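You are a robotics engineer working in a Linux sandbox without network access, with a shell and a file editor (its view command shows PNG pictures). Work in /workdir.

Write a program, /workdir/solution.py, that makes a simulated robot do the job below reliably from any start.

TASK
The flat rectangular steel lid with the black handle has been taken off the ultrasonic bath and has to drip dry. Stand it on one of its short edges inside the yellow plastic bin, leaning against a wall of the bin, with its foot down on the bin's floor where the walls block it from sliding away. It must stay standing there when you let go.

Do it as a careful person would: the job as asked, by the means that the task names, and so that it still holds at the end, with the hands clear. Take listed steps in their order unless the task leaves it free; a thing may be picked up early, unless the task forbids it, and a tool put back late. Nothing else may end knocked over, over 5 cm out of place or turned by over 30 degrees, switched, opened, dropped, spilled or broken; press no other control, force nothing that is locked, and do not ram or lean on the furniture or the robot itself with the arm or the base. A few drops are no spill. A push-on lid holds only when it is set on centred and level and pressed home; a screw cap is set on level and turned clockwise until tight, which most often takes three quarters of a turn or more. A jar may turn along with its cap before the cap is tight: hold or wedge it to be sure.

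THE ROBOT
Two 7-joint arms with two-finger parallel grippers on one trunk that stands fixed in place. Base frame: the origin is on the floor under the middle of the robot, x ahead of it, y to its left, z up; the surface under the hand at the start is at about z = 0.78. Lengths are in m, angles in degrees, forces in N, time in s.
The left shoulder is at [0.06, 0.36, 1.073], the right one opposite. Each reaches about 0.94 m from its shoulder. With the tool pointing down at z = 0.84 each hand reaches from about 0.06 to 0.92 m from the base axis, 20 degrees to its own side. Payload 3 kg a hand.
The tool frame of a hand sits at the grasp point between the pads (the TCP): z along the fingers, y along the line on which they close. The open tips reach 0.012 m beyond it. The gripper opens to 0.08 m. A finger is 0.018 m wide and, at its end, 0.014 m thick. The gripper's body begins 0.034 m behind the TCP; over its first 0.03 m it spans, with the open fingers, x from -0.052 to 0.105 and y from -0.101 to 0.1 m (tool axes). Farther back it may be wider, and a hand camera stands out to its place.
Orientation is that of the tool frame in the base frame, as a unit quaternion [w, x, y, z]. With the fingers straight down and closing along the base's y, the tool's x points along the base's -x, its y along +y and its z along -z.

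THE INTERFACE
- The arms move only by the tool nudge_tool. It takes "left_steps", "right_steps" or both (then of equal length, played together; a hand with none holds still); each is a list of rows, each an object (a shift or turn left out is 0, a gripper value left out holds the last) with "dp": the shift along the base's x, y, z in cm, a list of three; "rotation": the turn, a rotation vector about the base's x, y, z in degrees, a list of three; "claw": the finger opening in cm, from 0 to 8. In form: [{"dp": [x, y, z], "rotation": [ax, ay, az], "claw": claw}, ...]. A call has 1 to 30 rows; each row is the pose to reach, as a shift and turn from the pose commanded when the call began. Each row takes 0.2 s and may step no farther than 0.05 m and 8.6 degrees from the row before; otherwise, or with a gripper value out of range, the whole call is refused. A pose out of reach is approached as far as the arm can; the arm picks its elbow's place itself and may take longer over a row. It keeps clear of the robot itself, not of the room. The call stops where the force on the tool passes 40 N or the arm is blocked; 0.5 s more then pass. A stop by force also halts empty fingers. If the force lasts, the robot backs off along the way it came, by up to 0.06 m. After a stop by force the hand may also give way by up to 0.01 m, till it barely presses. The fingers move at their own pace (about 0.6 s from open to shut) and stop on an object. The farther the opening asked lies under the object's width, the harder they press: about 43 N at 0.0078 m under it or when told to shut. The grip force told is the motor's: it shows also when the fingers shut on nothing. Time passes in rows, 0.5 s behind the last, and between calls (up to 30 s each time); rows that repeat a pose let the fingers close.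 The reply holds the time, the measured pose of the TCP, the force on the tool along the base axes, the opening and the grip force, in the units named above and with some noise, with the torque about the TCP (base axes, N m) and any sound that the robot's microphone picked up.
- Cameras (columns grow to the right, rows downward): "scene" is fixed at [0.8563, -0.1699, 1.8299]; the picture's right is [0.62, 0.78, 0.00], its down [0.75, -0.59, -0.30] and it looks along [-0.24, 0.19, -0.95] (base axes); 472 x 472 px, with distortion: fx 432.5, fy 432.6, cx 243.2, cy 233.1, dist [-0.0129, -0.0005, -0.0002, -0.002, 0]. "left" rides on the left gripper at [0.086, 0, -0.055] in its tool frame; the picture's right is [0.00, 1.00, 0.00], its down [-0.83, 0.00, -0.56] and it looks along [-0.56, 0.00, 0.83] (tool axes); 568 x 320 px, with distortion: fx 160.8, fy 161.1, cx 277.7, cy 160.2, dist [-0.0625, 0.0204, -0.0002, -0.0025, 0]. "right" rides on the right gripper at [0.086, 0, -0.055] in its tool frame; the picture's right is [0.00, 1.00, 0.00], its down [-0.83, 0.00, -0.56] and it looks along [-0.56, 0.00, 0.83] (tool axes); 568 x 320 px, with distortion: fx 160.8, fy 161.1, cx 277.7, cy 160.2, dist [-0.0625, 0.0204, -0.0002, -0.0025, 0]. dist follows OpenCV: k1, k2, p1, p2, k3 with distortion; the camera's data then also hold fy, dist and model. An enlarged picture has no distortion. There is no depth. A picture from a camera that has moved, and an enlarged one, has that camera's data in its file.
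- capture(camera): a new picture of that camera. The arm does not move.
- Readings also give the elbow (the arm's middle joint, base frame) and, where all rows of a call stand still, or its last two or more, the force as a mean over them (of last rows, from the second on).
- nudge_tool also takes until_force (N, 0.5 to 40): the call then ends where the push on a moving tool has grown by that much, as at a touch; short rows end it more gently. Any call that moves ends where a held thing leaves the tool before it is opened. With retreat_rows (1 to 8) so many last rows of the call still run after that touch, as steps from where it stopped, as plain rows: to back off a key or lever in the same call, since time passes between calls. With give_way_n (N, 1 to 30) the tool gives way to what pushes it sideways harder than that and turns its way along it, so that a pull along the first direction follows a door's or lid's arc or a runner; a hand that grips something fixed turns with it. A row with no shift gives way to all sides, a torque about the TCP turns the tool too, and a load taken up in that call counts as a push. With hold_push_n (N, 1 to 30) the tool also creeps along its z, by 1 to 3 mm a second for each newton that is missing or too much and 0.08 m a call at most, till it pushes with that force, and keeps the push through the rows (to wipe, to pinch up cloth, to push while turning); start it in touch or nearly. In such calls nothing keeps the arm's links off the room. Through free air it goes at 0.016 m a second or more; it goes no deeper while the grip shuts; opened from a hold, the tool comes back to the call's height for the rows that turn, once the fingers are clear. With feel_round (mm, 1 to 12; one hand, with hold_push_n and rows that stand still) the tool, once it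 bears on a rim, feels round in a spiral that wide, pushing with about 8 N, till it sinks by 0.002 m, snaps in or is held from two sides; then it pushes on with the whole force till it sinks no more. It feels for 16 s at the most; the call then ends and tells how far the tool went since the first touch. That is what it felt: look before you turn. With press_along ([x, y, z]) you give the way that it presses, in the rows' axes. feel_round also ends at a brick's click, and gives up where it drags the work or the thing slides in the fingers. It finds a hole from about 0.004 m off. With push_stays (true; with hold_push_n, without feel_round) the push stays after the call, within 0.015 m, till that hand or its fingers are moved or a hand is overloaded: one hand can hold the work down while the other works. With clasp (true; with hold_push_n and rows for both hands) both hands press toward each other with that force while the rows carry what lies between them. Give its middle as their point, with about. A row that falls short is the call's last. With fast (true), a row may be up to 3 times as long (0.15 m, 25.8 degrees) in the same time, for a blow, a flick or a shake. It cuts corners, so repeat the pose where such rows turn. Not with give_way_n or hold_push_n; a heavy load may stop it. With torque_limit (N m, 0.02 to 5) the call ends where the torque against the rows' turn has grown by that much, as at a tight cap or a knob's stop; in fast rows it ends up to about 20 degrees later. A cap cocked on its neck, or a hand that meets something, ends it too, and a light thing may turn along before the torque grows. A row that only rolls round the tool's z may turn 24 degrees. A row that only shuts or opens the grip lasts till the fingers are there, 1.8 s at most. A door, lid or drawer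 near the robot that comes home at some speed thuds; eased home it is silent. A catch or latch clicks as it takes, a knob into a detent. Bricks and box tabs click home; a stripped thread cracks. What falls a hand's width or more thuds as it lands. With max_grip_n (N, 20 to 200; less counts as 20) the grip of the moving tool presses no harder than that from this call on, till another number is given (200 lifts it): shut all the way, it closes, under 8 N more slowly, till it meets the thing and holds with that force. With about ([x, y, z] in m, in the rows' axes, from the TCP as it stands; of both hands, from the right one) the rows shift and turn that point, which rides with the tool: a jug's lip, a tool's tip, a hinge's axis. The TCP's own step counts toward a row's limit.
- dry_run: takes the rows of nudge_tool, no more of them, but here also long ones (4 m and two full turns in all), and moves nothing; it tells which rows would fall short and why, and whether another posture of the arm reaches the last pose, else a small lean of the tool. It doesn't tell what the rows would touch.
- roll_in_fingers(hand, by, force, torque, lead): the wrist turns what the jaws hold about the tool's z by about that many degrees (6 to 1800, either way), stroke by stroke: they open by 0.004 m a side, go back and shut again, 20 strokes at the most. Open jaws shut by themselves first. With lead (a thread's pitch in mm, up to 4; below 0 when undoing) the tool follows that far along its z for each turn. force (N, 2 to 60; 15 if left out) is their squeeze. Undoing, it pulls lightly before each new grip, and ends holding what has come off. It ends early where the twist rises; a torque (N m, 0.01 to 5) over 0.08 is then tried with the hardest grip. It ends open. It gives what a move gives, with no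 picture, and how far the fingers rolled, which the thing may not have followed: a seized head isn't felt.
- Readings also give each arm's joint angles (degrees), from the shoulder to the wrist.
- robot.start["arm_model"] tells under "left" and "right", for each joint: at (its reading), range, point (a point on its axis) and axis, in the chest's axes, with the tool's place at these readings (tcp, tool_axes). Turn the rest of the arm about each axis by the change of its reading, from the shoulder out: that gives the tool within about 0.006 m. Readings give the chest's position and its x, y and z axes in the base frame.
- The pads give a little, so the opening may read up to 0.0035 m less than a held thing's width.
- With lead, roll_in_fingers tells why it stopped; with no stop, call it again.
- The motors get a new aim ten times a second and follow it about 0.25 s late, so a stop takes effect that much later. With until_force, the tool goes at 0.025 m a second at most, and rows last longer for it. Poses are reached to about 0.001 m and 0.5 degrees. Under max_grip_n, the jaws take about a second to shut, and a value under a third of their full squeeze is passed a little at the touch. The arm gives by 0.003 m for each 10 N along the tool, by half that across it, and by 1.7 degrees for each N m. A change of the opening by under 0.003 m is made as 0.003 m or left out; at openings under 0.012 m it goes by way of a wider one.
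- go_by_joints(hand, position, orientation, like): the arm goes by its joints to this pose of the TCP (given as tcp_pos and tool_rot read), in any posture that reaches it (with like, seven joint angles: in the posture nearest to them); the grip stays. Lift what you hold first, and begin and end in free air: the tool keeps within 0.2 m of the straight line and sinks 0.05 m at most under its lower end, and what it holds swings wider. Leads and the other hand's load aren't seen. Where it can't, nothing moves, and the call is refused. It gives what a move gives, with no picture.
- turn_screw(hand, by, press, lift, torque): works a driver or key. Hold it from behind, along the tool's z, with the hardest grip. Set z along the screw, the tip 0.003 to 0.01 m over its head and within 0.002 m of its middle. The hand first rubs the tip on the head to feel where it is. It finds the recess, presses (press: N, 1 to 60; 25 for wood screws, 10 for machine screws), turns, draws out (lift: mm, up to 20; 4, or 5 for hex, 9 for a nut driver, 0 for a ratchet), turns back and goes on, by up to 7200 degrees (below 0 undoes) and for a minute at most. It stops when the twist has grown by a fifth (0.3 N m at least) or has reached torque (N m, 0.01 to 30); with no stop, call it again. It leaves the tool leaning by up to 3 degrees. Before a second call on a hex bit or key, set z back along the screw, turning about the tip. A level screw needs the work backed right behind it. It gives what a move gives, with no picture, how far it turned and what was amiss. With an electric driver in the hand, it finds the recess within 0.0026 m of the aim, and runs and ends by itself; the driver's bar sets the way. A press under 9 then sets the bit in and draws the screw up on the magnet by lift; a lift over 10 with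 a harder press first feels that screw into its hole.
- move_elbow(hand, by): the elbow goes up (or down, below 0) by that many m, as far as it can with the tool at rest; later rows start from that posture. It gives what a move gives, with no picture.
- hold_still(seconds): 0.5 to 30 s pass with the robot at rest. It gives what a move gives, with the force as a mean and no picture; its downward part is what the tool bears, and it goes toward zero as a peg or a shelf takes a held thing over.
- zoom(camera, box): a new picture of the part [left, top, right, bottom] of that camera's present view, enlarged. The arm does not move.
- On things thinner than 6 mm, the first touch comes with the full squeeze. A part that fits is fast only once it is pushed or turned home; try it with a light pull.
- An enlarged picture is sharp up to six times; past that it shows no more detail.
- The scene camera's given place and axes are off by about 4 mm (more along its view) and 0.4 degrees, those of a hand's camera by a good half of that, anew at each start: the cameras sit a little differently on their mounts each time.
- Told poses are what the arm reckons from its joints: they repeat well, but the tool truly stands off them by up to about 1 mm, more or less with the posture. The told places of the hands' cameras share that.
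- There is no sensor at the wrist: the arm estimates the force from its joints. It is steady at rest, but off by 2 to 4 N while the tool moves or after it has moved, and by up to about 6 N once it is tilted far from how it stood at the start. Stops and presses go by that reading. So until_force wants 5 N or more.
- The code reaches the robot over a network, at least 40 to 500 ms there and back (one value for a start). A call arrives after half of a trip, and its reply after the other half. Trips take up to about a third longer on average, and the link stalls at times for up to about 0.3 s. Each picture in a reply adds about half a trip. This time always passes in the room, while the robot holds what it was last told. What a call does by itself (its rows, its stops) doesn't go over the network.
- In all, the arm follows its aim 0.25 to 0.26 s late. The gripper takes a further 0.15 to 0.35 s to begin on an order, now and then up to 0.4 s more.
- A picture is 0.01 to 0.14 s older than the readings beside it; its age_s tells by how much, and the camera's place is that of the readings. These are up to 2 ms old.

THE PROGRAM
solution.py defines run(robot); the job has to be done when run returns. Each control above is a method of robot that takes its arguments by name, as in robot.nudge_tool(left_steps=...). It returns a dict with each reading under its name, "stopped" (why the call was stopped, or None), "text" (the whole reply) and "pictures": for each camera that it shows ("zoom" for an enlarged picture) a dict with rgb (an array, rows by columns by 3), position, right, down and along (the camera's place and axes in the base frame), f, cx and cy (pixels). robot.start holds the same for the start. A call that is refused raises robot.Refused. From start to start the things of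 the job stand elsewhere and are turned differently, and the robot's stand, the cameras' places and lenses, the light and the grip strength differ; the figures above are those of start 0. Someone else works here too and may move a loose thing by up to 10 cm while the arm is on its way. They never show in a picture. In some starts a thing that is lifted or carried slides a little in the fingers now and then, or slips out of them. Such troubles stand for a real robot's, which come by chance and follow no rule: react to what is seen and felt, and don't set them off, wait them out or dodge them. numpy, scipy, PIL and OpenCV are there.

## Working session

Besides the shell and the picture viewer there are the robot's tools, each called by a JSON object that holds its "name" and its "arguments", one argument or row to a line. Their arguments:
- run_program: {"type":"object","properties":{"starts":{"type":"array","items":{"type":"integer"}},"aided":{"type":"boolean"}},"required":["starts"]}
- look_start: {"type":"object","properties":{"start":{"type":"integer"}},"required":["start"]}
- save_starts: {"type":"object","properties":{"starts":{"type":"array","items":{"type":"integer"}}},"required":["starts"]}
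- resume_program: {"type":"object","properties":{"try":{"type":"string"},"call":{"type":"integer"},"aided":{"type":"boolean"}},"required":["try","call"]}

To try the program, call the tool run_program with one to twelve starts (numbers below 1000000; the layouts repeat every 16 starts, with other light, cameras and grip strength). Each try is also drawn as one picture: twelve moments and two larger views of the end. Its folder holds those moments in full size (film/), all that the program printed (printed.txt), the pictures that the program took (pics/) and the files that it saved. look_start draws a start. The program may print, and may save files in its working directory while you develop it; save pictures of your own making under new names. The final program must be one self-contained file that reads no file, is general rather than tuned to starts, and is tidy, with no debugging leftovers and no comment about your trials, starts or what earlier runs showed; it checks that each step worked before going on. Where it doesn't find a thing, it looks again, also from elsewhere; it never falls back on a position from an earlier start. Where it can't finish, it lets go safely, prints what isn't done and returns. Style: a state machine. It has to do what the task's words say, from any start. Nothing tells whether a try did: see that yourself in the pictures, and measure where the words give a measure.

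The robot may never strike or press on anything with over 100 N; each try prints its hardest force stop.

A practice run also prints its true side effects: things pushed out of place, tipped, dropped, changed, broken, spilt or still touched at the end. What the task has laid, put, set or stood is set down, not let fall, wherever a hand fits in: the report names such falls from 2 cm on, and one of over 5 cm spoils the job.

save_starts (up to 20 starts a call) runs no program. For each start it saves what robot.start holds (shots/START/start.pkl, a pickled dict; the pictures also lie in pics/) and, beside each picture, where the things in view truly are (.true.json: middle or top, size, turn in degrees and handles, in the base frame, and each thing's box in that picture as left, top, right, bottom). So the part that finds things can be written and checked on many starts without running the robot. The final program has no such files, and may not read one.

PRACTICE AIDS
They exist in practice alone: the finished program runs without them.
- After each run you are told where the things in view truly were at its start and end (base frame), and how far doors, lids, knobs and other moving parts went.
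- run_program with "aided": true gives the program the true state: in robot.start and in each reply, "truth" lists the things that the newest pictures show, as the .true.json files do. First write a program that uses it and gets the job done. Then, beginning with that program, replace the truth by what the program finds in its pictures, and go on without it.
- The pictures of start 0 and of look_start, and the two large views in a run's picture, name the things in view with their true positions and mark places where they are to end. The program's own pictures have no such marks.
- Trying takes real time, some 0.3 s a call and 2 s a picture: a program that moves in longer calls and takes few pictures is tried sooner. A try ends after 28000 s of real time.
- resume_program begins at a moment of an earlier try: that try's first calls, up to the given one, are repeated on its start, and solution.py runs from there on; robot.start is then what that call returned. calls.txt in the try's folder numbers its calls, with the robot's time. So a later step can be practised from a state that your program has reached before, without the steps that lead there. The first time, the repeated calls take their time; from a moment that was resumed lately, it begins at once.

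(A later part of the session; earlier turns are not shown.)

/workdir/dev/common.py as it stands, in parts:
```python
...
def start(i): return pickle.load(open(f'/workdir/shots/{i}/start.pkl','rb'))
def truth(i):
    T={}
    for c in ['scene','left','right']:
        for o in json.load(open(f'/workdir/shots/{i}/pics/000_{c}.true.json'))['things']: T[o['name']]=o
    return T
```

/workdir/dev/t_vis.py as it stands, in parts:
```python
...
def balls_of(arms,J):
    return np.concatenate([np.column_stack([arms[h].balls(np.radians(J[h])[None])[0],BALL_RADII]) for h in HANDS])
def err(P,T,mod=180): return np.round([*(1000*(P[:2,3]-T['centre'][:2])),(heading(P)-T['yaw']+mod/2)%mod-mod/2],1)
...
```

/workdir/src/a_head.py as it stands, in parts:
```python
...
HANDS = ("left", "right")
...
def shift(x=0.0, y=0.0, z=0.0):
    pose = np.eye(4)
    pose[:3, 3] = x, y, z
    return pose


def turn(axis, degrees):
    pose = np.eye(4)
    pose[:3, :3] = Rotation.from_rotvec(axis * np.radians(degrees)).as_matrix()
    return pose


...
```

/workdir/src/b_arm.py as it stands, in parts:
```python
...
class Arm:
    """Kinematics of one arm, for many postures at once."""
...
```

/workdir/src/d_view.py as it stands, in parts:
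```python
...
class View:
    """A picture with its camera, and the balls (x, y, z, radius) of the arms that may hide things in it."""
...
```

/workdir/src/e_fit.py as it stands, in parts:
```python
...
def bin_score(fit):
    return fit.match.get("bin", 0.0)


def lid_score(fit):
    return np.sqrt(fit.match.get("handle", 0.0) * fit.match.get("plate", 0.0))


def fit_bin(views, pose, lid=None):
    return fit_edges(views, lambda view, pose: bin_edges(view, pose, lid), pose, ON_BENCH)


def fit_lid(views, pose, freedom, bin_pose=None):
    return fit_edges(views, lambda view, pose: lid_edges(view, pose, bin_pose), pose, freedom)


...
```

```bash
cd /workdir && cat src/c_plan.py
```

```text
# ---------------------------------------------------------------- planning

TOOL_DOWN = turn(Y, 180)
PARKED = {"left": shift(0.50, 0.38, 1.19) @ TOOL_DOWN, "right": shift(0.50, -0.28, 1.17) @ TOOL_DOWN}
STAND_OFF = shift(z=-0.07)     # tool poses begin and end this far back along the fingers
CARRY_Z = 0.925                # the lid's lowest edge while it is carried
END_FOR_END = turn(Z, 180)

LID_POINTS = np.array([(x, y, -1) for x in np.linspace(-1, 1, 7) for y in (-1, 0, 1)]) * LID_HALF

# tool: the tool's pose in the lid's frame
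Grip = namedtuple("Grip", "tool cost")
# giver lifts by the handle; at the meeting pose of the lid the taker pinches; side: the wall to lean on
Plan = namedtuple("Plan", "giver lid grip meeting pinch side cost")


def handle_grips():
    """Grips on the handle's bar, leaning along it (pitch) or across it (roll) for more reach."""
    return [Grip(shift(z=BAR_HEIGHT - 0.002) @ turn(X, roll) @ turn(Y, pitch) @ turn(Z, spin) @ TOOL_DOWN,
                 0.8 * (pitch / 30) ** 2 + 3 * (roll / 20) ** 2)
            for pitch, roll, spin in product((0, 12, -12, 24, -24, 34, -34), (0, 10, -10, 20, -20), (0, 180))]


def edge_pinches():
    """Pinches of the plate at a top corner, from any direction, or in the middle of the top edge."""
    depth = 0.019
    places = [(0, 0)] + [(corner, corner * angle) for corner in (1, -1) for angle in range(0, 91, 15)]
    return [Grip(shift(LID_HALF[0] - depth, corner * (LID_HALF[1] - depth)) @ turn(Z, angle) @ turn(Y, -90)
                 @ turn(Z, spin), 0.2 * abs(corner))
            for (corner, angle), spin in product(places, (90, -90))]


def lid_on_foot(frame, across, height, degrees):
    """The lid rising along the frame's x from a foot edge at this place."""
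    return frame @ shift(across, 0, height) @ turn(Y, -degrees) @ shift(LID_HALF[0], 0, LID_HALF[2])


REST_FOOT = 0.004 - BIN_INSIDE
REST_SLOPE = np.degrees(np.arctan2(BIN_HEIGHT - BIN_FLOOR, BIN_INSIDE - REST_FOOT))


def leaning_way(bin_pose, side):
    """The lid's poses over the bin, low in it, and at rest with its foot against the far wall."""
    frame = bin_pose @ turn(Z, side)
    return np.array([lid_on_foot(frame, REST_FOOT + 0.025, CARRY_Z - BENCH_Z, REST_SLOPE - 3),
                     lid_on_foot(frame, REST_FOOT + 0.016, BIN_FLOOR + 0.010, REST_SLOPE + 5),
                     lid_on_foot(frame, REST_FOOT, BIN_FLOOR, REST_SLOPE + 0.5)])


def raised(lid):
    return shift(z=max(CARRY_Z - apply(lid, LID_POINTS)[:, 2].min(), 0.0)) @ lid


def meeting_poses():
    """Poses of the lid, clear of everything low, at which it can change hands."""
    return np.array([raised(shift(x, y, BENCH_Z) @ turn(Z, yaw) @ turn(Y, -30))
                     for (x, y), yaw in product(((0.74, 0.14), (0.76, 0.04), (0.68, 0.08), (0.74, -0.06)),
                                                range(0, 360, 20))])


def gap_cost(gap, least=0.004, ample=0.035):
    return np.where(gap < least, np.inf, 2 * np.maximum(1 - gap / ample, 0) ** 2)


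def lid_gap(balls, lid):
    """Least gap between the balls (n, m, 3) of an arm and the lid with its handle."""
    local = apply(inverse(lid), balls)
    bar = box_distance(local - BAR_HEIGHT / 2 * Z, np.array([BAR_HALF, 0, BAR_HEIGHT / 2]) + BAR_RADIUS)
    return (np.minimum(box_distance(local, LID_HALF), bar) - BALL_RADII[:balls.shape[-2]]).min(axis=-1)


def arms_gap(first, second):
    """Least gap between the balls of two arms, over all their moments."""
    between = first.reshape(-1, len(BALL_RADII), 1, 1, 3) - second.reshape(-1, len(BALL_RADII), 3)
    return (np.linalg.norm(between, axis=-1) - BALL_RADII[:, None, None] - BALL_RADII).min()


class Planner:
    """Chooses grips and poses that the arms can follow without touching anything."""

    def __init__(self, arms, joints, bin_pose, clutter):
        self.arms, self.joints, self.bin, self.clutter = arms, joints, bin_pose, clutter

    def room_gap(self, points, radii):
        """Least gap from balls (n, ..., m, 3) to the bench, the bin and the other low things."""
        local = apply(inverse(self.bin), points) - BIN_HEIGHT / 2 * Z
        gap = np.minimum(box_distance(local, np.append(BIN_RIM_HALF, BIN_HEIGHT / 2)), points[..., 2] - BENCH_Z)
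        things = np.hypot(self.clutter.distance(points), np.maximum(points[..., 2] - LOW_THINGS_Z, 0))
        gap = np.minimum(gap - radii, np.maximum(things - radii, 0.008))
        return gap.reshape(len(points), -1).min(axis=1)

    def travel(self, hand, joints, goals, parts=5):
        """Follow one straight move after the other, counting strain, nearness and turning."""
        arm, cost, extra, balls = self.arms[hand], 0.0, 0.0, []
        for goal in goals:
            joints = np.broadcast_to(joints, (len(goal), 7))
            extra = extra + 0.002 * apart(arm.forward(joints)[0], goal)[1]
            joints, strain, swept = arm.follow(joints, goal, parts)
            cost = np.maximum(cost, strain + gap_cost(self.room_gap(swept, BALL_RADII)))
            balls.append(swept)
        return Track(joints, cost + extra, np.concatenate(balls, axis=1))

    def side_cost(self, side):
        """The lid should lean over free bench and not toward the tall machines behind it."""
        rest = leaning_way(self.bin, side)[-1]
        top = apply(rest, LID_POINTS[-3:])
        return 8 * max(np.cos(np.radians(heading(rest))) - 0.2, 0) + gap_cost(self.clutter.distance(top).min() + 0.02)

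    def placing(self, hand, joints, pinches, sides):
        """Carry the pinched lid into the bin, let go and draw back."""
        ways = {side: leaning_way(self.bin, side) for side in set(sides)}
        costs = {side: self.side_cost(side) for side in ways}
        tools = np.array([ways[side] for side in sides]) @ pinches[:, None]
        carry = self.travel(hand, joints, [tools[:, 0]], 8)
        lower = self.travel(hand, carry.joints, [tools[:, 1], tools[:, 2], tools[:, 2] @ STAND_OFF], 2)
        cost = np.maximum(carry.cost, lower.cost) + [costs[side] for side in sides]
        return Track(lower.joints, cost, np.concatenate([carry.balls, lower.balls], axis=1))

    def best_side(self, hand, pinch):
        cost = self.placing(hand, self.joints[hand], np.array([pinch, pinch]), (0, 180)).cost
        return (0, 180)[cost.argmin()] if np.isfinite(cost.min()) else None

    def pickings(self, hand, lid, keep=10):
        """The easiest ways to take the lid by its handle and lift it: (lid, grip, joints, cost)."""
        ways = list(product((lid, lid @ END_FOR_END), handle_grips()))
        tools = np.array([pose @ grip.tool for pose, grip in ways])
        lifted = np.array([raised(pose) @ grip.tool for pose, grip in ways])
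        track = self.travel(hand, self.joints[hand], [tools @ STAND_OFF, tools, lifted], 4)
        cost = track.cost + [grip.cost for _, grip in ways]
        cost[lid_gap(apply(tools, HAND_BALLS[:, :3]), np.array([pose for pose, _ in ways])) < 0.002] = np.inf
        return [(ways[i][0], ways[i][1].tool, track.joints[i], cost[i])
                for i in np.argsort(cost)[:keep] if np.isfinite(cost[i])]

    def usable_pinches(self):
        """Pinches and sides that leave the gripper clear of the lid and, at the end, of the room."""
        found = []
        for pinch, side in product(edge_pinches(), (0, 180)):
            balls = apply(pinch.tool, HAND_BALLS[:, :3])[None]
            if lid_gap(balls, np.eye(4))[0] > 0.0:
                placed = apply(leaning_way(self.bin, side)[-1], balls)
                if np.isfinite(gap_cost(self.room_gap(placed, HAND_BALLS[:, 3])))[0]:
                    found.append((pinch, side))
        return found

    def takings(self, hand, meetings):
        """For each meeting pose, ways to pinch the lid there and to set it in the bin, cheapest first."""
        ways = list(product(range(len(meetings)), self.usable_pinches()))
        where = np.array([index for index, _ in ways])
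        pinches = np.array([pinch.tool for _, (pinch, _) in ways])
        sides = np.array([side for _, (_, side) in ways])
        cost = np.array([pinch.cost for _, (pinch, _) in ways])
        tools = meetings[where] @ pinches
        rests = np.array([leaning_way(self.bin, side)[-1] for side in (0, 180)])[sides // 180] @ pinches
        arm = self.arms[hand]
        near = np.flatnonzero(arm.may_reach(tools) & arm.may_reach(rests) & (apart(tools, rests)[1] < 130))
        if not len(near):
            return {}
        come = self.travel(hand, self.joints[hand], [tools[near] @ STAND_OFF], 8)
        clear = np.min([lid_gap(balls, meetings[where[near]]) for balls in np.swapaxes(come.balls, 0, 1)], axis=0)
        close = self.travel(hand, come.joints, [tools[near]], 2)
        cost[near] += np.maximum(come.cost + gap_cost(clear, 0.02, 0.05), close.cost)
        good = np.isfinite(cost[near])
        if not good.any():
            return {}
        near, approach = near[good], np.concatenate([come.balls, close.balls], axis=1)[good]
        place = self.placing(hand, close.joints[good], pinches[near], sides[near])
        total = cost[near] + place.cost
        found = {}
        for i in np.argsort(total)[:np.isfinite(total).sum()]:
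            found.setdefault(where[near[i]], []).append(
                (pinches[near[i]], int(sides[near[i]]), approach[i], place.balls[i], total[i]))
        return found

    def hand_over(self, giver, holds, meetings):
        """The cheapest plan for a giver that has one of these holds: (lid, grip, joints, cost)."""
        takings = self.takings(OTHER[giver], meetings) if holds else {}
        ways = list(product(holds, takings))
        if not ways:
            return None
        tools = np.array([meetings[index] @ grip for (_, grip, _, _), index in ways])
        bring = self.travel(giver, np.array([joints for (_, _, joints, _), _ in ways]), [tools], 8)
        leave = self.travel(giver, bring.joints, [tools @ STAND_OFF, np.broadcast_to(PARKED[giver], tools.shape)], 4)
        costs = bring.cost + leave.cost / 2
        options = sorted(((costs[i] + hold[3] + taking[4], i, n) for i, (hold, index) in enumerate(ways)
                          for n, taking in enumerate(takings[index][:6]) if np.isfinite(costs[i])))
        waiting = self.arms[OTHER[giver]].balls(self.joints[OTHER[giver]][None])
        best = None
        for cost, i, n in options[:600]:
            if best and cost >= best.cost:
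                break
            (lid, grip, _, _), index = ways[i]
            pinch, side, approach, placing, _ = takings[index][n]
            gap = min(arms_gap(bring.balls[i], waiting), arms_gap(approach, bring.balls[i, -1]),
                      arms_gap(leave.balls[i], approach[-1]), arms_gap(placing, leave.balls[i, -1]))
            cost += gap_cost(gap, 0.02, 0.07) + gap_cost(lid_gap(leave.balls[i, 4:], meetings[index]).min())
            if np.isfinite(cost) and (best is None or cost < best.cost):
                best = Plan(giver, lid, grip, meetings[index], pinch, side, float(cost))
        return best

    def whole_job(self, lid):
        plans = [self.hand_over(hand, self.pickings(hand, lid), meeting_poses()) for hand in HANDS]
        return min(filter(None, plans), key=lambda plan: plan.cost, default=None)
```

```bash
cd /workdir && cat src/d_view.py src/e_fit.py
```

```text
# ---------------------------------------------------------------- pictures

def unit(vectors):
    return vectors / np.maximum(np.linalg.norm(vectors, axis=-1, keepdims=True), 1e-9)


def dot(first, second):
    return np.sum(first * second, axis=-1)


class View:
    """A picture with its camera, and the balls (x, y, z, radius) of the arms that may hide things in it."""

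    def __init__(self, picture, balls, correction=0.0):
        self.position = np.array(picture["position"], float) + correction
        self.axes = np.array([picture["right"], picture["down"], picture["along"]], float)
        self.focal = np.array([picture["f"], picture.get("fy", picture["f"])], float)
        self.centre = np.array([picture["cx"], picture["cy"]], float)
        self.dist = np.array(picture.get("dist", np.zeros(5)), float)
        self.size = np.array(picture["rgb"].shape[1::-1])
        self.balls = balls[np.linalg.norm(balls[:, :3] - self.position, axis=1) > balls[:, 3] + 0.012]
        rgb = cv2.GaussianBlur(np.asarray(picture["rgb"], np.float32), (0, 0), 0.9)
        self.light = np.log(rgb.mean(axis=2) + 12)
        self.yellow = (np.minimum(rgb[..., 0], 1.15 * rgb[..., 1]) - rgb[..., 2]) / (rgb.max(axis=2) + 20)

    def project(self, points):
        local = (points - self.position) @ self.axes.T
        x, y = np.moveaxis(np.clip(local[..., :2] / np.maximum(local[..., 2:], 1e-3), -4, 4), -1, 0)
        k1, k2, p1, p2, k3 = self.dist
        r2 = x * x + y * y
        gain = 1 + r2 * (k1 + r2 * (k2 + r2 * k3))
        return self.centre + self.focal * np.stack([x * gain + 2 * p1 * x * y + p2 * (r2 + 2 * x * x),
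                                                    y * gain + p1 * (r2 + 2 * y * y) + 2 * p2 * x * y], axis=-1)

    def rays(self, pixels):
        flat = (np.reshape(pixels, (-1, 1, 2)) - self.centre) / self.focal
        flat = cv2.undistortPoints(flat, np.eye(3), self.dist).reshape(-1, 2)
        return unit(np.column_stack([flat, np.ones(len(flat))]) @ self.axes)

    def at_height(self, rays, height):
        return self.position + rays * ((height - self.position[2]) / np.minimum(rays[..., 2], -1e-3))[..., None]

    def sample(self, image, pixels):
        return ndimage.map_coordinates(image, [pixels[..., 1], pixels[..., 0]], order=1, mode="nearest")

    def frames(self, points):
        pixels = self.project(points)
        return ((points - self.position) @ self.axes[2] > 0.02) & np.all((pixels > 3) & (pixels < self.size - 4), axis=-1)

    def sees(self, points):
        """Which points lie in the picture and not behind an arm."""
        rays = points - self.position
        length = np.linalg.norm(rays, axis=-1, keepdims=True)
        centres = self.balls[:, :3] - self.position
        along = (rays / length) @ centres.T
        hidden = (along > 0) & (along < length) & (dot(centres, centres) - along ** 2 < self.balls[:, 3] ** 2)
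        return self.frames(points) & ~hidden.any(axis=-1)

    def crossing(self, points, frame, axis, level):
        """Where the lines of sight to the points pass a plane of the frame, and whether they do."""
        back = inverse(frame)
        ends, eye = apply(back, points), apply(back, self.position[None])[0]
        part = (level - eye[axis]) / (ends[..., axis] - eye[axis] + 1e-12)
        return eye + part[..., None] * (ends - eye), (part > 0) & (part < 1)

    def behind_lid(self, points, lid):
        spot, passes = self.crossing(points, lid, 2, 0.0)
        return passes & np.all(np.abs(spot[..., :2]) < LID_HALF[:2] + 0.006, axis=-1)

    def behind_bin(self, points, bin_pose):
        hidden = np.zeros(points.shape[:-1], bool)
        for axis, sign in product((0, 1), (1, -1)):
            spot, passes = self.crossing(points, bin_pose, axis, sign * BIN_RIM_HALF[axis])
            top = BIN_LIP if (axis, sign) == (1, -1) else BIN_HEIGHT
            hidden |= passes & (np.abs(spot[..., 1 - axis]) < BIN_RIM_HALF[1 - axis]) & (spot[..., 2] < top + 0.003)
        return hidden

    def box(self, points):
        """The part of the picture round these points, or None if there is too little of it."""
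        pixels = self.project(points)
        low = np.clip(pixels.min(axis=0), 0, self.size).astype(int)
        high = np.clip(pixels.max(axis=0), 0, self.size).astype(int)
        return [*map(int, low), *map(int, high)] if (high - low).min() > 24 else None


class Bench:
    """The bench from above: where its front edge runs, and how far it is to the nearest other thing."""

    CELL = 0.004
    LOW, HIGH = np.array([0.40, -0.70]), np.array([1.20, 0.70])

    def __init__(self, view, bin_pose, lid):
        x, y = np.meshgrid(*map(np.arange, self.LOW, self.HIGH, [self.CELL] * 2), indexing="ij")
        points = np.stack([x, y, np.full(x.shape, BENCH_Z)], axis=-1)
        seen = view.sees(points) & ~view.behind_lid(points, shift(z=0.001) @ lid)
        seen &= ~view.behind_bin(points, bin_pose)
        seen &= box_distance(apply(inverse(bin_pose), points)[..., :2], BIN_RIM_HALF) > 0
        seen = ndimage.binary_erosion(seen, iterations=4)
        light = view.sample(view.light, view.project(points))
        step = np.abs(ndimage.gaussian_filter(light, (0.8, 3), order=(1, 0)))
        line = (np.minimum(step, 0.02) * seen).sum(axis=1) / (seen.sum(axis=1) + 30)
        front = x[:, 0] < min(bin_pose[0, 3], lid[0, 3]) - 0.02
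        self.edge = x[np.argmax(ndimage.uniform_filter1d(line, 3) * front), 0]
        things = (ndimage.gaussian_gradient_magnitude(light, 1) > 0.09) & seen & (x > self.edge + 0.02)
        things = ndimage.binary_opening(ndimage.binary_closing(things, iterations=3))
        self.distances = ndimage.distance_transform_edt(~things) * self.CELL if things.any() else np.ones(x.shape)

    def distance(self, points):
        cells = np.clip(np.rint((points[..., :2] - self.LOW) / self.CELL).astype(int), 0,
                        np.array(self.distances.shape) - 1)
        return self.distances[cells[..., 0], cells[..., 1]]


# ---------------------------------------------------------------- finding the bin and the lid

# Points along the edges of a thing as one camera sees them; out points across the edge, off the thing.
Edges = namedtuple("Edges", "kind points along out")
# match: for each kind of edge, the share of its points in sight that lie on an edge of the picture
Fit = namedtuple("Fit", "pose match")

# How far a fit may move a pose: along its x, y, z in m and about them in radians.
ON_BENCH = np.array([0.03, 0.03, 1e-5, 1e-5, 1e-5, 0.3])
ANYWHERE = np.array([0.02, 0.02, 0.02, 0.2, 0.2, 0.2])


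def along_line(first, last, count):
    parts = (np.arange(count)[:, None] + 1) / (count + 1)
    return first + parts * (last - first), np.tile(unit(last - first), (count, 1))


def bin_edge_table():
    """The bin's edges: points, directions, and the normals of the two faces that meet there."""
    rows = []
    for axis, sign in product((0, 1), (1, -1)):
        normal, sideways = sign * np.eye(3)[axis], np.eye(3)[1 - axis]
        rim, base = np.append(BIN_RIM_HALF, 0), np.append(BIN_BASE_HALF, 0)
        top = BIN_LIP if (axis, sign) == (1, -1) else BIN_HEIGHT
        wall = unit(normal - Z * (rim - base)[axis] / BIN_HEIGHT)
        count = 14 if axis == 0 else 9
        for half, height, face in ((base + (rim - base) * top / BIN_HEIGHT, top, Z), (base, 0, -Z)):
            points, along = along_line(half * (normal - sideways) + height * Z,
                                       half * (normal + sideways) + height * Z, count)
            rows += [(p, a, wall, face) for p, a in zip(points, along)]
        if axis == 0:
            for end in (Y, -Y):
                points, along = along_line((base - 0.002) * (normal + end), (rim - 0.002) * (normal + end) + BIN_HEIGHT * Z, 6)
                rows += [(p, a, wall, end) for p, a in zip(points, along)]
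    return [np.array(column) for column in zip(*rows)]


def handle_curve():
    """Points and directions along the middle of the handle."""
    bar = along_line(np.array([-BAR_HALF + 0.004, 0, BAR_HEIGHT]), np.array([BAR_HALF - 0.004, 0, BAR_HEIGHT]), 11)
    points, along = list(bar[0]), list(bar[1])
    for end in (1, -1):
        for angle in np.radians([30, 60, 90]):
            spoke = np.array([end * np.sin(angle), 0, np.cos(angle)])
            points.append(np.array([end * (BAR_HALF - BAR_BEND), 0, BAR_HEIGHT - BAR_BEND]) + BAR_BEND * spoke)
            along.append(np.cross(spoke, Y))
        points.append(np.array([end * BAR_HALF, 0, 0.009]))
        along.append(Z)
    return np.array(points), np.array(along)


BIN_EDGES = bin_edge_table()
HANDLE_POINTS, HANDLE_ALONG = handle_curve()


def rotate(pose, vectors):
    return vectors @ np.swapaxes(pose[..., :3, :3], -1, -2)


def bin_outline(view, poses):
    """For one pose or many: edge points, directions, ways out, and which lie on the outline."""
    points = apply(poses, BIN_EDGES[0])
    along, first, second = (rotate(poses, vectors) for vectors in BIN_EDGES[1:])
    sight = view.position - points
    out = unit(np.cross(along, sight))
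    out *= np.sign(dot(out, first + second))[..., None]
    return points, along, out, dot(first, sight) * dot(second, sight) < 0


def bin_edges(view, pose, lid):
    points, along, out, keep = bin_outline(view, pose)
    keep &= view.sees(points)
    if lid is not None:
        keep &= ~view.behind_lid(points, lid)
    return [Edges("bin", points[keep], along[keep], out[keep])]


def lid_edges(view, pose, bin_pose):
    eye = apply(inverse(pose), view.position[None])[0]
    sides = []
    for axis, sign in product((0, 1), (1, -1)):
        normal, sideways = sign * np.eye(3)[axis], np.eye(3)[1 - axis]
        level = 0 if eye @ normal > LID_HALF[axis] else np.sign(eye[2]) * Z
        sides.append(along_line(LID_HALF * (normal - sideways + level), LID_HALF * (normal + sideways + level), 9 + 4 * axis))
    points, along = (np.concatenate(part) for part in zip(*sides))
    found = [Edges("plate", points, along, unit(np.cross(along, eye - points)))]
    if eye[2] > -0.01:
        out = np.cross(HANDLE_ALONG, unit(eye - HANDLE_POINTS))
        keep = np.linalg.norm(out, axis=1) > 0.5
        out = np.concatenate([unit(out[keep]), -unit(out[keep])])
        found.append(Edges("handle", np.tile(HANDLE_POINTS[keep], (2, 1)) + BAR_RADIUS * out,
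                           np.tile(HANDLE_ALONG[keep], (2, 1)), out))
    edges = []
    for kind, points, along, out in found:
        points = apply(pose, points)
        keep = view.sees(points)
        if bin_pose is not None:
            keep &= ~view.behind_bin(points, bin_pose)
        edges.append(Edges(kind, points[keep], rotate(pose, along)[keep], rotate(pose, out)[keep]))
    return edges


def edge_marks(view, edges, reach):
    """Search the picture across each edge point: offsets in m and strengths of the likeliest edges."""
    pixels = view.project(edges.points)
    across = (view.project(edges.points + 1e-4 * edges.out) - pixels) / 1e-4
    lengthwise = (view.project(edges.points + 1e-4 * edges.along) - pixels) / 1e-4
    offsets = np.linspace(-reach, reach, 2 * int(reach / 0.0005) + 1)
    spread = np.linspace(-1, 1, 7) * (0.002 if edges.kind == "handle" else 0.007)
    spots = (pixels[:, None, None] + offsets[:, None, None] * across[:, None, None]
             + spread[:, None] * lengthwise[:, None, None])
    profile = view.sample(view.yellow if edges.kind == "bin" else view.light, spots).mean(axis=2)
    metres_a_pixel = 1 / np.median(np.linalg.norm(across, axis=1))
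    width = max(metres_a_pixel / 0.0005, 1.0)
    rise = ndimage.gaussian_filter1d(profile, 0.6 * width, axis=1, order=1, mode="nearest") * width
    rise = {"bin": -rise / 0.04, "handle": rise / 0.07, "plate": np.abs(rise) / 0.015}[edges.kind]
    peaks = np.where((rise == ndimage.maximum_filter1d(rise, 5, axis=1)) & (rise > 0), rise, 0)
    peaks[:, [0, -1]] = 0
    best = np.argsort(-peaks, axis=1)[:, :4]
    peaks = np.take_along_axis(peaks, best, axis=1)
    return offsets[best], peaks ** 2 / (1 + peaks ** 2) * np.sqrt(peaks / (peaks[:, :1] + 1e-9))


def moved(pose, change):
    step = shift(*change[:3])
    step[:3, :3] = Rotation.from_rotvec(change[3:]).as_matrix()
    return pose @ step


def fit_edges(views, edges_of, pose, freedom, reaches=(0.016, 0.008, 0.005)):
    """Move a pose till the thing's edges lie on edges of the pictures."""
    total, match = np.zeros(6), {}
    for reach in reaches:
        found = [(edges, *edge_marks(view, edges, reach))
                 for view in views for edges in edges_of(view, pose) if len(edges.points) > 2]
        if not found:
            return Fit(pose, {})
        kinds = np.concatenate([[edges.kind] * len(edges.points) for edges, _, _ in found])
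        offsets, strengths = (np.concatenate([item[i] for item in found]) for i in (1, 2))
        points = apply(inverse(pose), np.concatenate([edges.points for edges, _, _ in found]))
        out = np.concatenate([edges.out for edges, _, _ in found]) @ pose[:3, :3]
        slopes = np.hstack([out, np.cross(points, out)])
        change = np.zeros(6)
        for blur in np.geomspace(reach / 2, max(reach / 6, 0.0012), 8):
            weights = strengths * np.exp(-0.5 * ((offsets - (slopes @ change)[:, None]) / blur) ** 2)
            weights /= (weights.sum(axis=1, keepdims=True) + 0.15) * 0.003 ** 2
            change = np.linalg.solve(slopes.T @ (weights.sum(axis=1)[:, None] * slopes) + np.diag(freedom ** -2.0),
                                     slopes.T @ dot(weights, offsets) - total / freedom ** 2)
        pose, total = moved(pose, change), total + change
        hits = (strengths * (np.abs(offsets - (slopes @ change)[:, None]) < 0.003)).max(axis=1)
        match = {kind: hits[kinds == kind].sum() / ((kinds == kind).sum() + 4) for kind in set(kinds)}
    return Fit(pose, match)


def bin_score(fit):
    return fit.match.get("bin", 0.0)


def lid_score(fit):
    return np.sqrt(fit.match.get("handle", 0.0) * fit.match.get("plate", 0.0))


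def fit_bin(views, pose, lid=None):
    return fit_edges(views, lambda view, pose: bin_edges(view, pose, lid), pose, ON_BENCH)


def fit_lid(views, pose, freedom, bin_pose=None):
    return fit_edges(views, lambda view, pose: lid_edges(view, pose, bin_pose), pose, freedom)


def within_reach(points):
    return (np.abs(points[..., 0] - 0.80) < 0.32) & (np.abs(points[..., 1]) < 0.62)


def search_bin(view):
    """The best fit of the bin to the large yellow patches of a picture, or None."""
    labels, count = ndimage.label(ndimage.binary_opening(view.yellow > 0.28, iterations=2))
    sizes = ndimage.sum_labels(np.ones(labels.shape), labels, np.arange(1, count + 1))
    fits = []
    for label in np.argsort(-sizes)[:3] + 1:
        middle = view.at_height(view.rays(np.argwhere(labels == label).mean(axis=0)[::-1]), BENCH_Z + 0.07)[0]
        area = sizes[label - 1] * np.sum((middle - view.position) ** 2) / view.focal.prod()
        if area < 0.006 or not within_reach(middle):
            continue
        steps = np.arange(-0.048, 0.049, 0.012)
        places = np.array([shift(middle[0] + x, middle[1] + y, BENCH_Z) for x, y in product(steps, steps)])
        poses = (places[:, None] @ np.array([turn(Z, yaw) for yaw in range(0, 360, 6)])).reshape(-1, 4, 4)
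        points, _, out, outline = bin_outline(view, poses)
        inner, outer = (view.sample(view.yellow, view.project(points + way * 0.008 * out)) > 0.28 for way in (-1, 1))
        score = (outline & inner & ~outer).sum(axis=1) / outline.sum(axis=1)
        for pose in poses[np.argsort(-score)[:4]]:
            fits += [fit_bin([view], pose), fit_bin([view], pose @ END_FOR_END)]
    return max(fits, key=bin_score, default=None)


def dark_bars(view):
    """Rays to the two ends of each dark streak that could be the handle."""
    depth = (view.position[2] - BENCH_Z) / max(-view.axes[2, 2], 0.5)
    size = int(0.014 * view.focal[0] / depth) * 2 + 5
    hollow = cv2.morphologyEx(view.light, cv2.MORPH_BLACKHAT, cv2.getStructuringElement(cv2.MORPH_ELLIPSE, (size, size)))
    bars = []
    for level in (0.3, 0.55):
        labels, _ = ndimage.label(hollow > level, np.ones((3, 3)))
        for label, part in enumerate(ndimage.find_objects(labels), 1):
            pixels = (np.argwhere(labels[part] == label) + [part[0].start, part[1].start])[:, ::-1].astype(float)
            if len(pixels) < 20:
                continue
            middle = pixels.mean(axis=0)
            axis = np.linalg.eigh(np.cov(pixels.T))[1][:, 1]
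            extent = (pixels - middle) @ axis
            rays = view.rays(middle + np.outer([extent.min(), extent.max()], axis))
            ends = view.at_height(rays, BENCH_Z + 0.05)
            if 0.04 < np.linalg.norm(ends[1] - ends[0]) < 0.14 and within_reach(ends).all() and view.sees(ends).any():
                bars.append(rays)
    return bars


def lids_under_bar(view, rays, heights, pitches, rolls):
    """Poses of the lid that would show its handle's bar along these rays."""
    heights, pitches, rolls = (part.ravel()[:, None] for part in np.meshgrid(heights, np.radians(pitches), np.radians(rolls)))
    middle = view.at_height(unit(rays.sum(axis=0))[None], heights[:, 0])
    normal = unit(np.cross(*rays))
    level = unit(np.cross(normal, Z))
    x = np.cos(pitches) * level + np.sin(pitches) * np.cross(level, normal)
    y = unit(np.cross(Z, x))
    y = np.cos(rolls) * y + np.sin(rolls) * np.cross(x, y)
    poses = np.tile(np.eye(4), (len(x), 1, 1))
    poses[:, :3] = np.stack([x, y, np.cross(x, y), middle - (BAR_HEIGHT - 0.002) * np.cross(x, y)], axis=-1)
    return poses


def lid_likeness(views, poses):
    """A quick score for many poses: a dark handle on a lighter ground, and edges round the plate."""
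    score, count = np.zeros(len(poses)), np.full(len(poses), 0.3)
    handle = apply(poses, HANDLE_POINTS)
    rim = apply(poses, LID_RIM)
    for view in views:
        out = unit(np.cross(rotate(poses, HANDLE_ALONG), view.position - handle))
        light = [view.sample(view.light, view.project(handle + way * out)) for way in (0, 0.011, -0.011)]
        dark = np.clip(np.minimum(light[1], light[2]) - light[0], 0, 0.6).mean(axis=1) / 0.6
        steep = ndimage.maximum_filter(ndimage.gaussian_gradient_magnitude(view.light, 1), 3)
        edged = np.minimum(view.sample(steep, view.project(rim)) / 0.03, 1).mean(axis=1)
        seen = view.sees(handle[:, 5]) & (dot(poses[:, :3, 2], view.position - poses[:, :3, 3]) > 0)
        score += seen * (dark + 0.7 * edged)
        count += seen
    return score / count


LID_RIM = np.array([(x, y, 0) for x, y in product(np.linspace(-1, 1, 9), np.linspace(-1, 1, 7))
                    if max(abs(x), abs(y)) == 1]) * LID_HALF


def search_flat_lid(view, bin_pose):
    """The best fit of the lid lying on the bench, or None."""
    height = BENCH_Z + LID_HALF[2] + BAR_HEIGHT - 0.002
    poses = [lids_under_bar(view, rays, [height], [0], [0])[0] for rays in dark_bars(view)]
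    best = np.argsort(-lid_likeness([view], np.array(poses)))[:6] if poses else []
    return max((fit_lid([view], poses[i], ON_BENCH, bin_pose) for i in best), key=lid_score, default=None)


def search_tilted_lid(views, bin_pose):
    """The best fit of the lid lying anyhow with its handle in sight, or None."""
    guesses = []
    for view in views:
        for rays in dark_bars(view):
            poses = lids_under_bar(view, rays, np.arange(0.80, 0.97, 0.01), np.arange(-60, 61, 10), np.arange(-60, 61, 12))
            lowest = apply(poses, LID_POINTS)[..., 2].min(axis=1)
            poses = poses[(lowest > BENCH_Z - 0.012) & (lowest < BENCH_Z + BIN_HEIGHT + 0.012)]
            scores = lid_likeness(views, poses)
            guesses += [(scores[i], poses[i]) for i in np.argsort(-scores)[:6]]
    guesses.sort(key=lambda guess: -guess[0])
    return max((fit_lid(views, pose, ANYWHERE, bin_pose) for _, pose in guesses[:18]), key=lid_score, default=None)
```

```bash
cd /workdir && cat dev/common.py dev/aided1.py dev/t_vis.py dev/t_plan.py dev/slip.py
```

```text
import pickle, json, numpy as np, glob, os
def source():
    return ''.join(open(f).read() for f in sorted(glob.glob('/workdir/src/*.py')))
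def start(i): return pickle.load(open(f'/workdir/shots/{i}/start.pkl','rb'))
def truth(i):
    T={}
    for c in ['scene','left','right']:
        for o in json.load(open(f'/workdir/shots/{i}/pics/000_{c}.true.json'))['things']: T[o['name']]=o
    return T

class NoClutter:
    def distance(s,p): return np.full(p.shape[:-1],1.0)
import pickle
def run(robot):
    import sys; sys.stdout=open('out.txt','w',buffering=1)
    np.set_printoptions(precision=3,suppress=True)
    S=dict(r=robot.start,T={}); log=[]
    def upd(r):
        t=r.get('truth')
        if t:
            for o in (t['things'] if isinstance(t,dict) else t): S['T'][o['name']]=o
    upd(robot.start)
    def tool(h):
        q=S['r'][h+'_tool_rot']; P=shift(*S['r'][h+'_tcp_pos']); P[:3,:3]=Rotation.from_quat([*q[1:],q[0]]).as_matrix(); return P
    def show(tag,h):
        r=S['r']; print(tag,r['clock'],r['stopped'] or '',*[r[h+'_'+k] for k in ('force','width','grasp_force')],np.round(r[h+'_joint angles']).astype(int).tolist())
        for l in r['text'].split('\n'):
            if not l.startswith(('left','right','clock','chest','stop')): print('   >',l)
    def move(tag,goals,step=0.035,ang=6,claw=None,**kw):
        n=max(int(max(apart(tool(h),g)[0]/step,apart(tool(h),g)[1]/ang))+2 for h,g in goals.items()); n=min(n,30)
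        w=np.minimum(np.minimum(np.arange(1,n+1),np.arange(n,0,-1)),3.); f=np.cumsum(w)/w.sum()
        a={}
        for h,g in goals.items():
            P=tool(h); d=(g-P)[:3,3]*100; rv=np.degrees(turn_between(P,g))
            a[h+'_steps']=[dict(dp=list(d*k),rotation=list(rv*k),**({} if claw is None else dict(claw=claw))) for k in f]
        S['r']=robot.nudge_tool(**a,**kw)
        for h,g in goals.items():
            show(tag,h); d,an=apart(tool(h),g)
            if d>0.003 or an>1.5: print('   SHORT',d,an)
    def grip(h,c):
        S['r']=robot.nudge_tool(**{h+'_steps':[{'claw':c}]*2}); show('grip',h)
    def look(tag,cams,belief=None):
        for c in cams:
            r=robot.capture(camera=c); upd(r); pics=[r['pictures'][c]]
            log.append(dict(tag=tag,cam=c,pic=r['pictures'][c],T=dict(S['T']),belief=belief,tools={h:tool(h) for h in HANDS},joints={h:S['r'][h+'_joint angles'] for h in HANDS}))
        print('  look',tag,*[[S['T'][n][k] for k in ('centre','yaw','tilt','foot_top_z')] for n in ('bath lid','parts bin')], '' if belief is None else apply(belief,np.array([[0,0,.0125]]))[0])
    def things():
        L=S['T']['bath lid']; B=S['T']['parts bin']
        return shift(*L['centre'][:2],0.783)@turn(Z,L['yaw']), shift(*B['centre'][:2],0.78)@turn(Z,B['yaw'])
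    arms={h:Arm(robot.start,h) for h in HANDS}
    def J(): return {h:np.radians(S['r'][h+'_joint angles']) for h in HANDS}
    try:
        move('park',PARKED)
        look('park',['scene','left','right'])
        lid,b=things()
        p=Planner(arms,J(),b,NoClutter()).whole_job(lid); g=p.giver; t=OTHER[g]
        move('pre',{g:p.lid@p.grip@STAND_OFF},claw=3.2)
        look('pre',['scene',g])
        lid2,b2=things()
        if apart(lid,lid2)[0]>0.003:
            print('LID MOVED'); p=Planner(arms,J(),b2,NoClutter()).whole_job(lid2); move('pre',{g:p.lid@p.grip@STAND_OFF},claw=3.2)
        move('down',{g:p.lid@p.grip},step=0.02); grip(g,0)
        look('gripped',[g],tool(g)@inverse(p.grip))
        move('lift',{g:raised(p.lid)@p.grip},step=0.025)
        if S['r'][g+'_width']<0.004: look('lost',['scene','left','right']); return
        move('meet',{g:p.meeting@p.grip},step=0.025,ang=5)
        if S['r'][g+'_width']<0.004: look('lost',['scene','left','right']); return
        look('meet',['scene','left','right'],tool(g)@inverse(p.grip))
        move('come',{t:p.meeting@p.pinch@STAND_OFF},claw=5)
        look('come',['scene','left','right'],tool(g)@inverse(p.grip))
        move('close',{t:p.meeting@p.pinch},step=0.02); grip(t,0); grip(g,3.2)
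        move('back',{g:p.meeting@p.grip@STAND_OFF},step=0.02); move('park',{g:PARKED[g]})
        look('held',['scene','left','right'],tool(t)@inverse(p.pinch))
        if S['r'][t+'_width']<0.003: return
        b2=things()[1]
        if apart(b,b2)[0]>0.003: print('BIN MOVED')
        way=leaning_way(b2,p.side)
        move('over',{t:way[0]@p.pinch},step=0.025,ang=5)
        look('over',['scene','left','right'],tool(t)@inverse(p.pinch))
        if S['r'][t+'_width']<0.003: return
        if apart(b2,things()[1])[0]>0.003: print('BIN MOVED 2'); way=leaning_way(things()[1],p.side); move('over',{t:way[0]@p.pinch},step=0.025,ang=5)
        move('low',{t:way[1]@p.pinch},step=0.015,ang=3)
        look('low',['scene'],tool(t)@inverse(p.pinch))
        move('rest',{t:way[2]@p.pinch},step=0.005,ang=1.5)
        look('rest',['scene'],tool(t)@inverse(p.pinch))
        grip(t,3.2); move('out',{t:way[2]@p.pinch@STAND_OFF},step=0.02)
        move('park',{t:PARKED[t]}); robot.hold_still(seconds=3)
        look('end',['scene','left','right'],way[2])
    finally:
        pickle.dump(log,open('log.pkl','wb'))
import sys,time; sys.path.insert(0,'/workdir/dev')
from common import *
exec(source())
from PIL import Image
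np.set_printoptions(precision=1,suppress=True)
def balls_of(arms,J):
    return np.concatenate([np.column_stack([arms[h].balls(np.radians(J[h])[None])[0],BALL_RADII]) for h in HANDS])
def err(P,T,mod=180): return np.round([*(1000*(P[:2,3]-T['centre'][:2])),(heading(P)-T['yaw']+mod/2)%mod-mod/2],1)
if __name__=='__main__':
  tiles=[]
  for i in map(int,sys.argv[1:]):
    s=start(i); T=truth(i); arms={h:Arm(s,h) for h in HANDS}
    B=balls_of(arms,{h:s[h+'_joint angles'] for h in HANDS})
    out=[i]
    for cam in ('scene','right','left'):
        v=View(s['pictures'][cam],B); t=time.time()
        b=search_bin(v); l=search_flat_lid(v,b and b.pose)
        out+=['|',cam[0]]+(['B',err(b.pose,T['parts bin'],360),f'{bin_score(b):.2f}'] if b else ['noB'])+(['L',err(l.pose,T['bath lid']),f"{l.match.get('handle',0):.2f}/{l.match.get('plate',0):.2f}"] if l else ['noL'])
        if cam=='scene':
            be=Bench(v,b.pose,l.pose); out+=[f'edge {be.edge:.3f}']
            x,y=np.meshgrid(*map(np.arange,be.LOW,be.HIGH,[be.CELL]*2),indexing='ij'); uv=v.project(np.stack([x,y,x*0+.78],-1)).astype(np.float32)
            im=cv2.remap(s['pictures']['scene']['rgb'],uv[...,0],uv[...,1],cv2.INTER_LINEAR); im[be.distances==0,0]=255; im[int(round((be.edge-.4)/.004)),::3]=(0,255,0); tiles.append(im)
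    print(*out,flush=True)
  while len(tiles)%3: tiles.append(tiles[0]*0)
  Image.fromarray(np.vstack([np.hstack(tiles[k:k+3]) for k in range(0,len(tiles),3)])).save('/workdir/pics/z.png')
import sys,time; sys.path.insert(0,'/workdir/dev')
from common import *
exec(source())
class NoClutter:
    def distance(s,p): return np.full(p.shape[:-1],1.0)
def describe(p):
    if p is None: return None
    g=p.grip; pin=p.pinch
    return f"{p.giver} cost {p.cost:.2f} gripz {np.round(g[:3,2],2)} meet {np.round(p.meeting[:3,3],2)} yaw {heading(p.meeting):.0f} pinch at {np.round(pin[:2,3],3)} dir {np.round(pin[:2,2],2)} camx {np.round(pin[:2,0],2)}"
if __name__=='__main__':
  for i in map(int,sys.argv[1:]):
    s=start(i); T=truth(i); arms={h:Arm(s,h) for h in HANDS}
    J={h:arms[h].follow(np.radians(s[h+'_joint angles']),PARKED[h][None]).joints[0] for h in HANDS}
    L=T['bath lid']; B=T['parts bin']
    lid=shift(*L['centre'][:2],0.783)@turn(Z,L['yaw']); b=shift(*B['centre'][:2],0.78)@turn(Z,B['yaw'])
    t=time.time(); p=Planner(arms,J,b,NoClutter()).whole_job(lid)
    print(i,f'{time.time()-t:.1f}s',describe(p), p and round(heading(leaning_way(b,p.side)[-1])),flush=True)
import pickle,sys,glob,numpy as np
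for d in sys.argv[1:]:
    f=glob.glob(d+'/**/log.pkl',recursive=True)
    if not f: continue
    log=pickle.load(open(f[0],'rb')); out=[]
    for e in log:
        if e['belief'] is not None and e['cam']=='scene':
            B=e['belief']; c=B[:3,3]+0.0125*B[:3,2]
            out.append(f"{e['tag']}{np.round(1000*(np.array(e['T']['bath lid']['centre'])-c)@B[:3,:3]).astype(int).tolist()}")
    print(d,*out)
```

```bash
cd /workdir && cat > dev/t_bias.py <<'E'
import sys,time; sys.path.insert(0,'/workdir/dev')
from t_vis import *
for off in (0,-0.5,0.5):
  R={}
  for i in range(16):
    s=start(i); T=truth(i); arms={h:Arm(s,h) for h in HANDS}
    B=balls_of(arms,{h:s[h+'_joint angles'] for h in HANDS})
    L=T['bath lid']; Bn=T['parts bin']
    lid=shift(*L['centre'][:2],0.783)@turn(Z,L['yaw']); b=shift(*Bn['centre'][:2],0.78)@turn(Z,Bn['yaw'])
    for cam in ('scene','right','left'):
        v=View(s['pictures'][cam],B); v.centre+=off
        f=fit_bin([v],b,lid); l=fit_lid([v],lid,ON_BENCH,b)
        if bin_score(f)>.5: R.setdefault(cam+' bin',[]).append(err(f.pose,Bn,360))
        if lid_score(l)>.5: R.setdefault(cam+' lid',[]).append(err(l.pose,L))
  print('off',off)
  for k,v in R.items(): print('  ',k,len(v),np.mean(v,0),np.std(v,0))
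E
python3 dev/t_bias.py; cat shots/0/pics/000_left.true.json | head -c 1500
```

```text
off 0
   scene bin 16 [ 3.4  1.1 -0.1] [3.4 4.7 0.6]
   scene lid 16 [2.6 0.  0.1] [4.  5.1 0.6]
   right bin 16 [-3.4 -2.8 -1.2] [2.8 2.6 1.9]
   right lid 16 [-3.8 -3.4  0.3] [3.2 4.5 0.9]
   left bin 16 [-3.6 -1.1 -0.1] [3.3 2.8 0.8]
   left lid 16 [-5.3 -1.6 -0. ] [3.7 3.  0.5]
off -0.5
   scene bin 16 [ 4.1  1.8 -0.1] [3.5 5.  0.6]
   scene lid 16 [3.5 0.7 0.1] [4.1 5.4 0.7]
   right bin 16 [-1.6 -1.1 -1.2] [2.8 2.7 1.9]
   right lid 16 [-1.9 -0.7  0.4] [3.  4.4 1.1]
   left bin 16 [-1.7 -0.2 -0.1] [3.2 2.7 0.8]
   left lid 16 [-3.8 -0.4 -0. ] [3.8 2.6 0.6]
off 0.5
   scene bin 16 [ 2.5  0.3 -0.1] [3.3 4.6 0.6]
   scene lid 16 [ 1.6 -0.6  0.1] [4.1 4.9 0.7]
   right bin 16 [-5.3 -4.6 -1.2] [2.6 2.6 1.8]
   right lid 15 [-5.5 -6.   0.1] [3.6 4.6 0.8]
   left bin 16 [-5.5 -2.  -0.2] [3.5 2.8 0.7]
   left lid 16 [-7.7 -3.  -0.1] [2.8 3.2 0.5]
{"time_s": 0.0, "things": [{"name": "bath lid", "centre": [0.763, 0.251, 0.796], "size": [0.262, 0.168, 0.031], "yaw": -154.0, "tilt": 0, "foot_top_z": [0.78, 0.811], "handles": [[0.763, 0.251, 0.806]], "box": [232, 121, 307, 194]}, {"name": "parts bin", "centre": [0.744, -0.153, 0.842], "size": [0.15, 0.235, 0.125], "yaw": 51.0, "tilt": 0, "foot_top_z": [0.78, 0.905], "handles": [[0.833, -0.225, 0.845]], "box": [102, 123, 191, 211]}, {"name": "valve spring", "centre": [0.722, -0.35, 0.805], "size": [0.021, 0.021, 0.042], "yaw": -90.0, "tilt": 0, "foot_top_z": [0.784, 0.826], "box": [88, 150, 106, 162]}, {"name": "valve spring", "centre": [0.722, -0.392, 0.805], "size": [0.021, 0.021, 0.042], "yaw": -50.0, "tilt": 0, "foot_top_z": [0.784, 0.826], "box": [76, 150, 95, 162]}, {"name": "engine valve", "centre": [0.78, -0.35, 0.835], "size": [0.027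, 0.027, 0.102], "yaw": -90.0, "tilt": 0, "foot_top_z": [0.784, 0.886], "box": [85, 170, 106, 186]}, {"name": "engine valve", "centre": [0.78, -0.392, 0.835], "size": [0.027, 0.027, 0.102], "yaw": -90.0, "tilt": 0, "foot_top_z": [0.784, 0.886], "box": [71, 163, 106, 186]}, {"name": "valve spring", "centre": [0.722, -0.434, 0.805], "size": [0.021, 0.021, 0.042], "yaw": -10.0, "tilt": 0, "foot_top_z": [0.784, 0.826], "box": [62, 150, 83, 162]}, {"name": "engine valve", "centre": [0.78, -0.434, 0.835], "size": [0.027, 0.027, 0.102], "yaw": -90.0, "tilt": 0, "foot_top_z": [0.784, 0.886], "box": [58, 163, 95, 186]}, {"name": "valve spring", 
```

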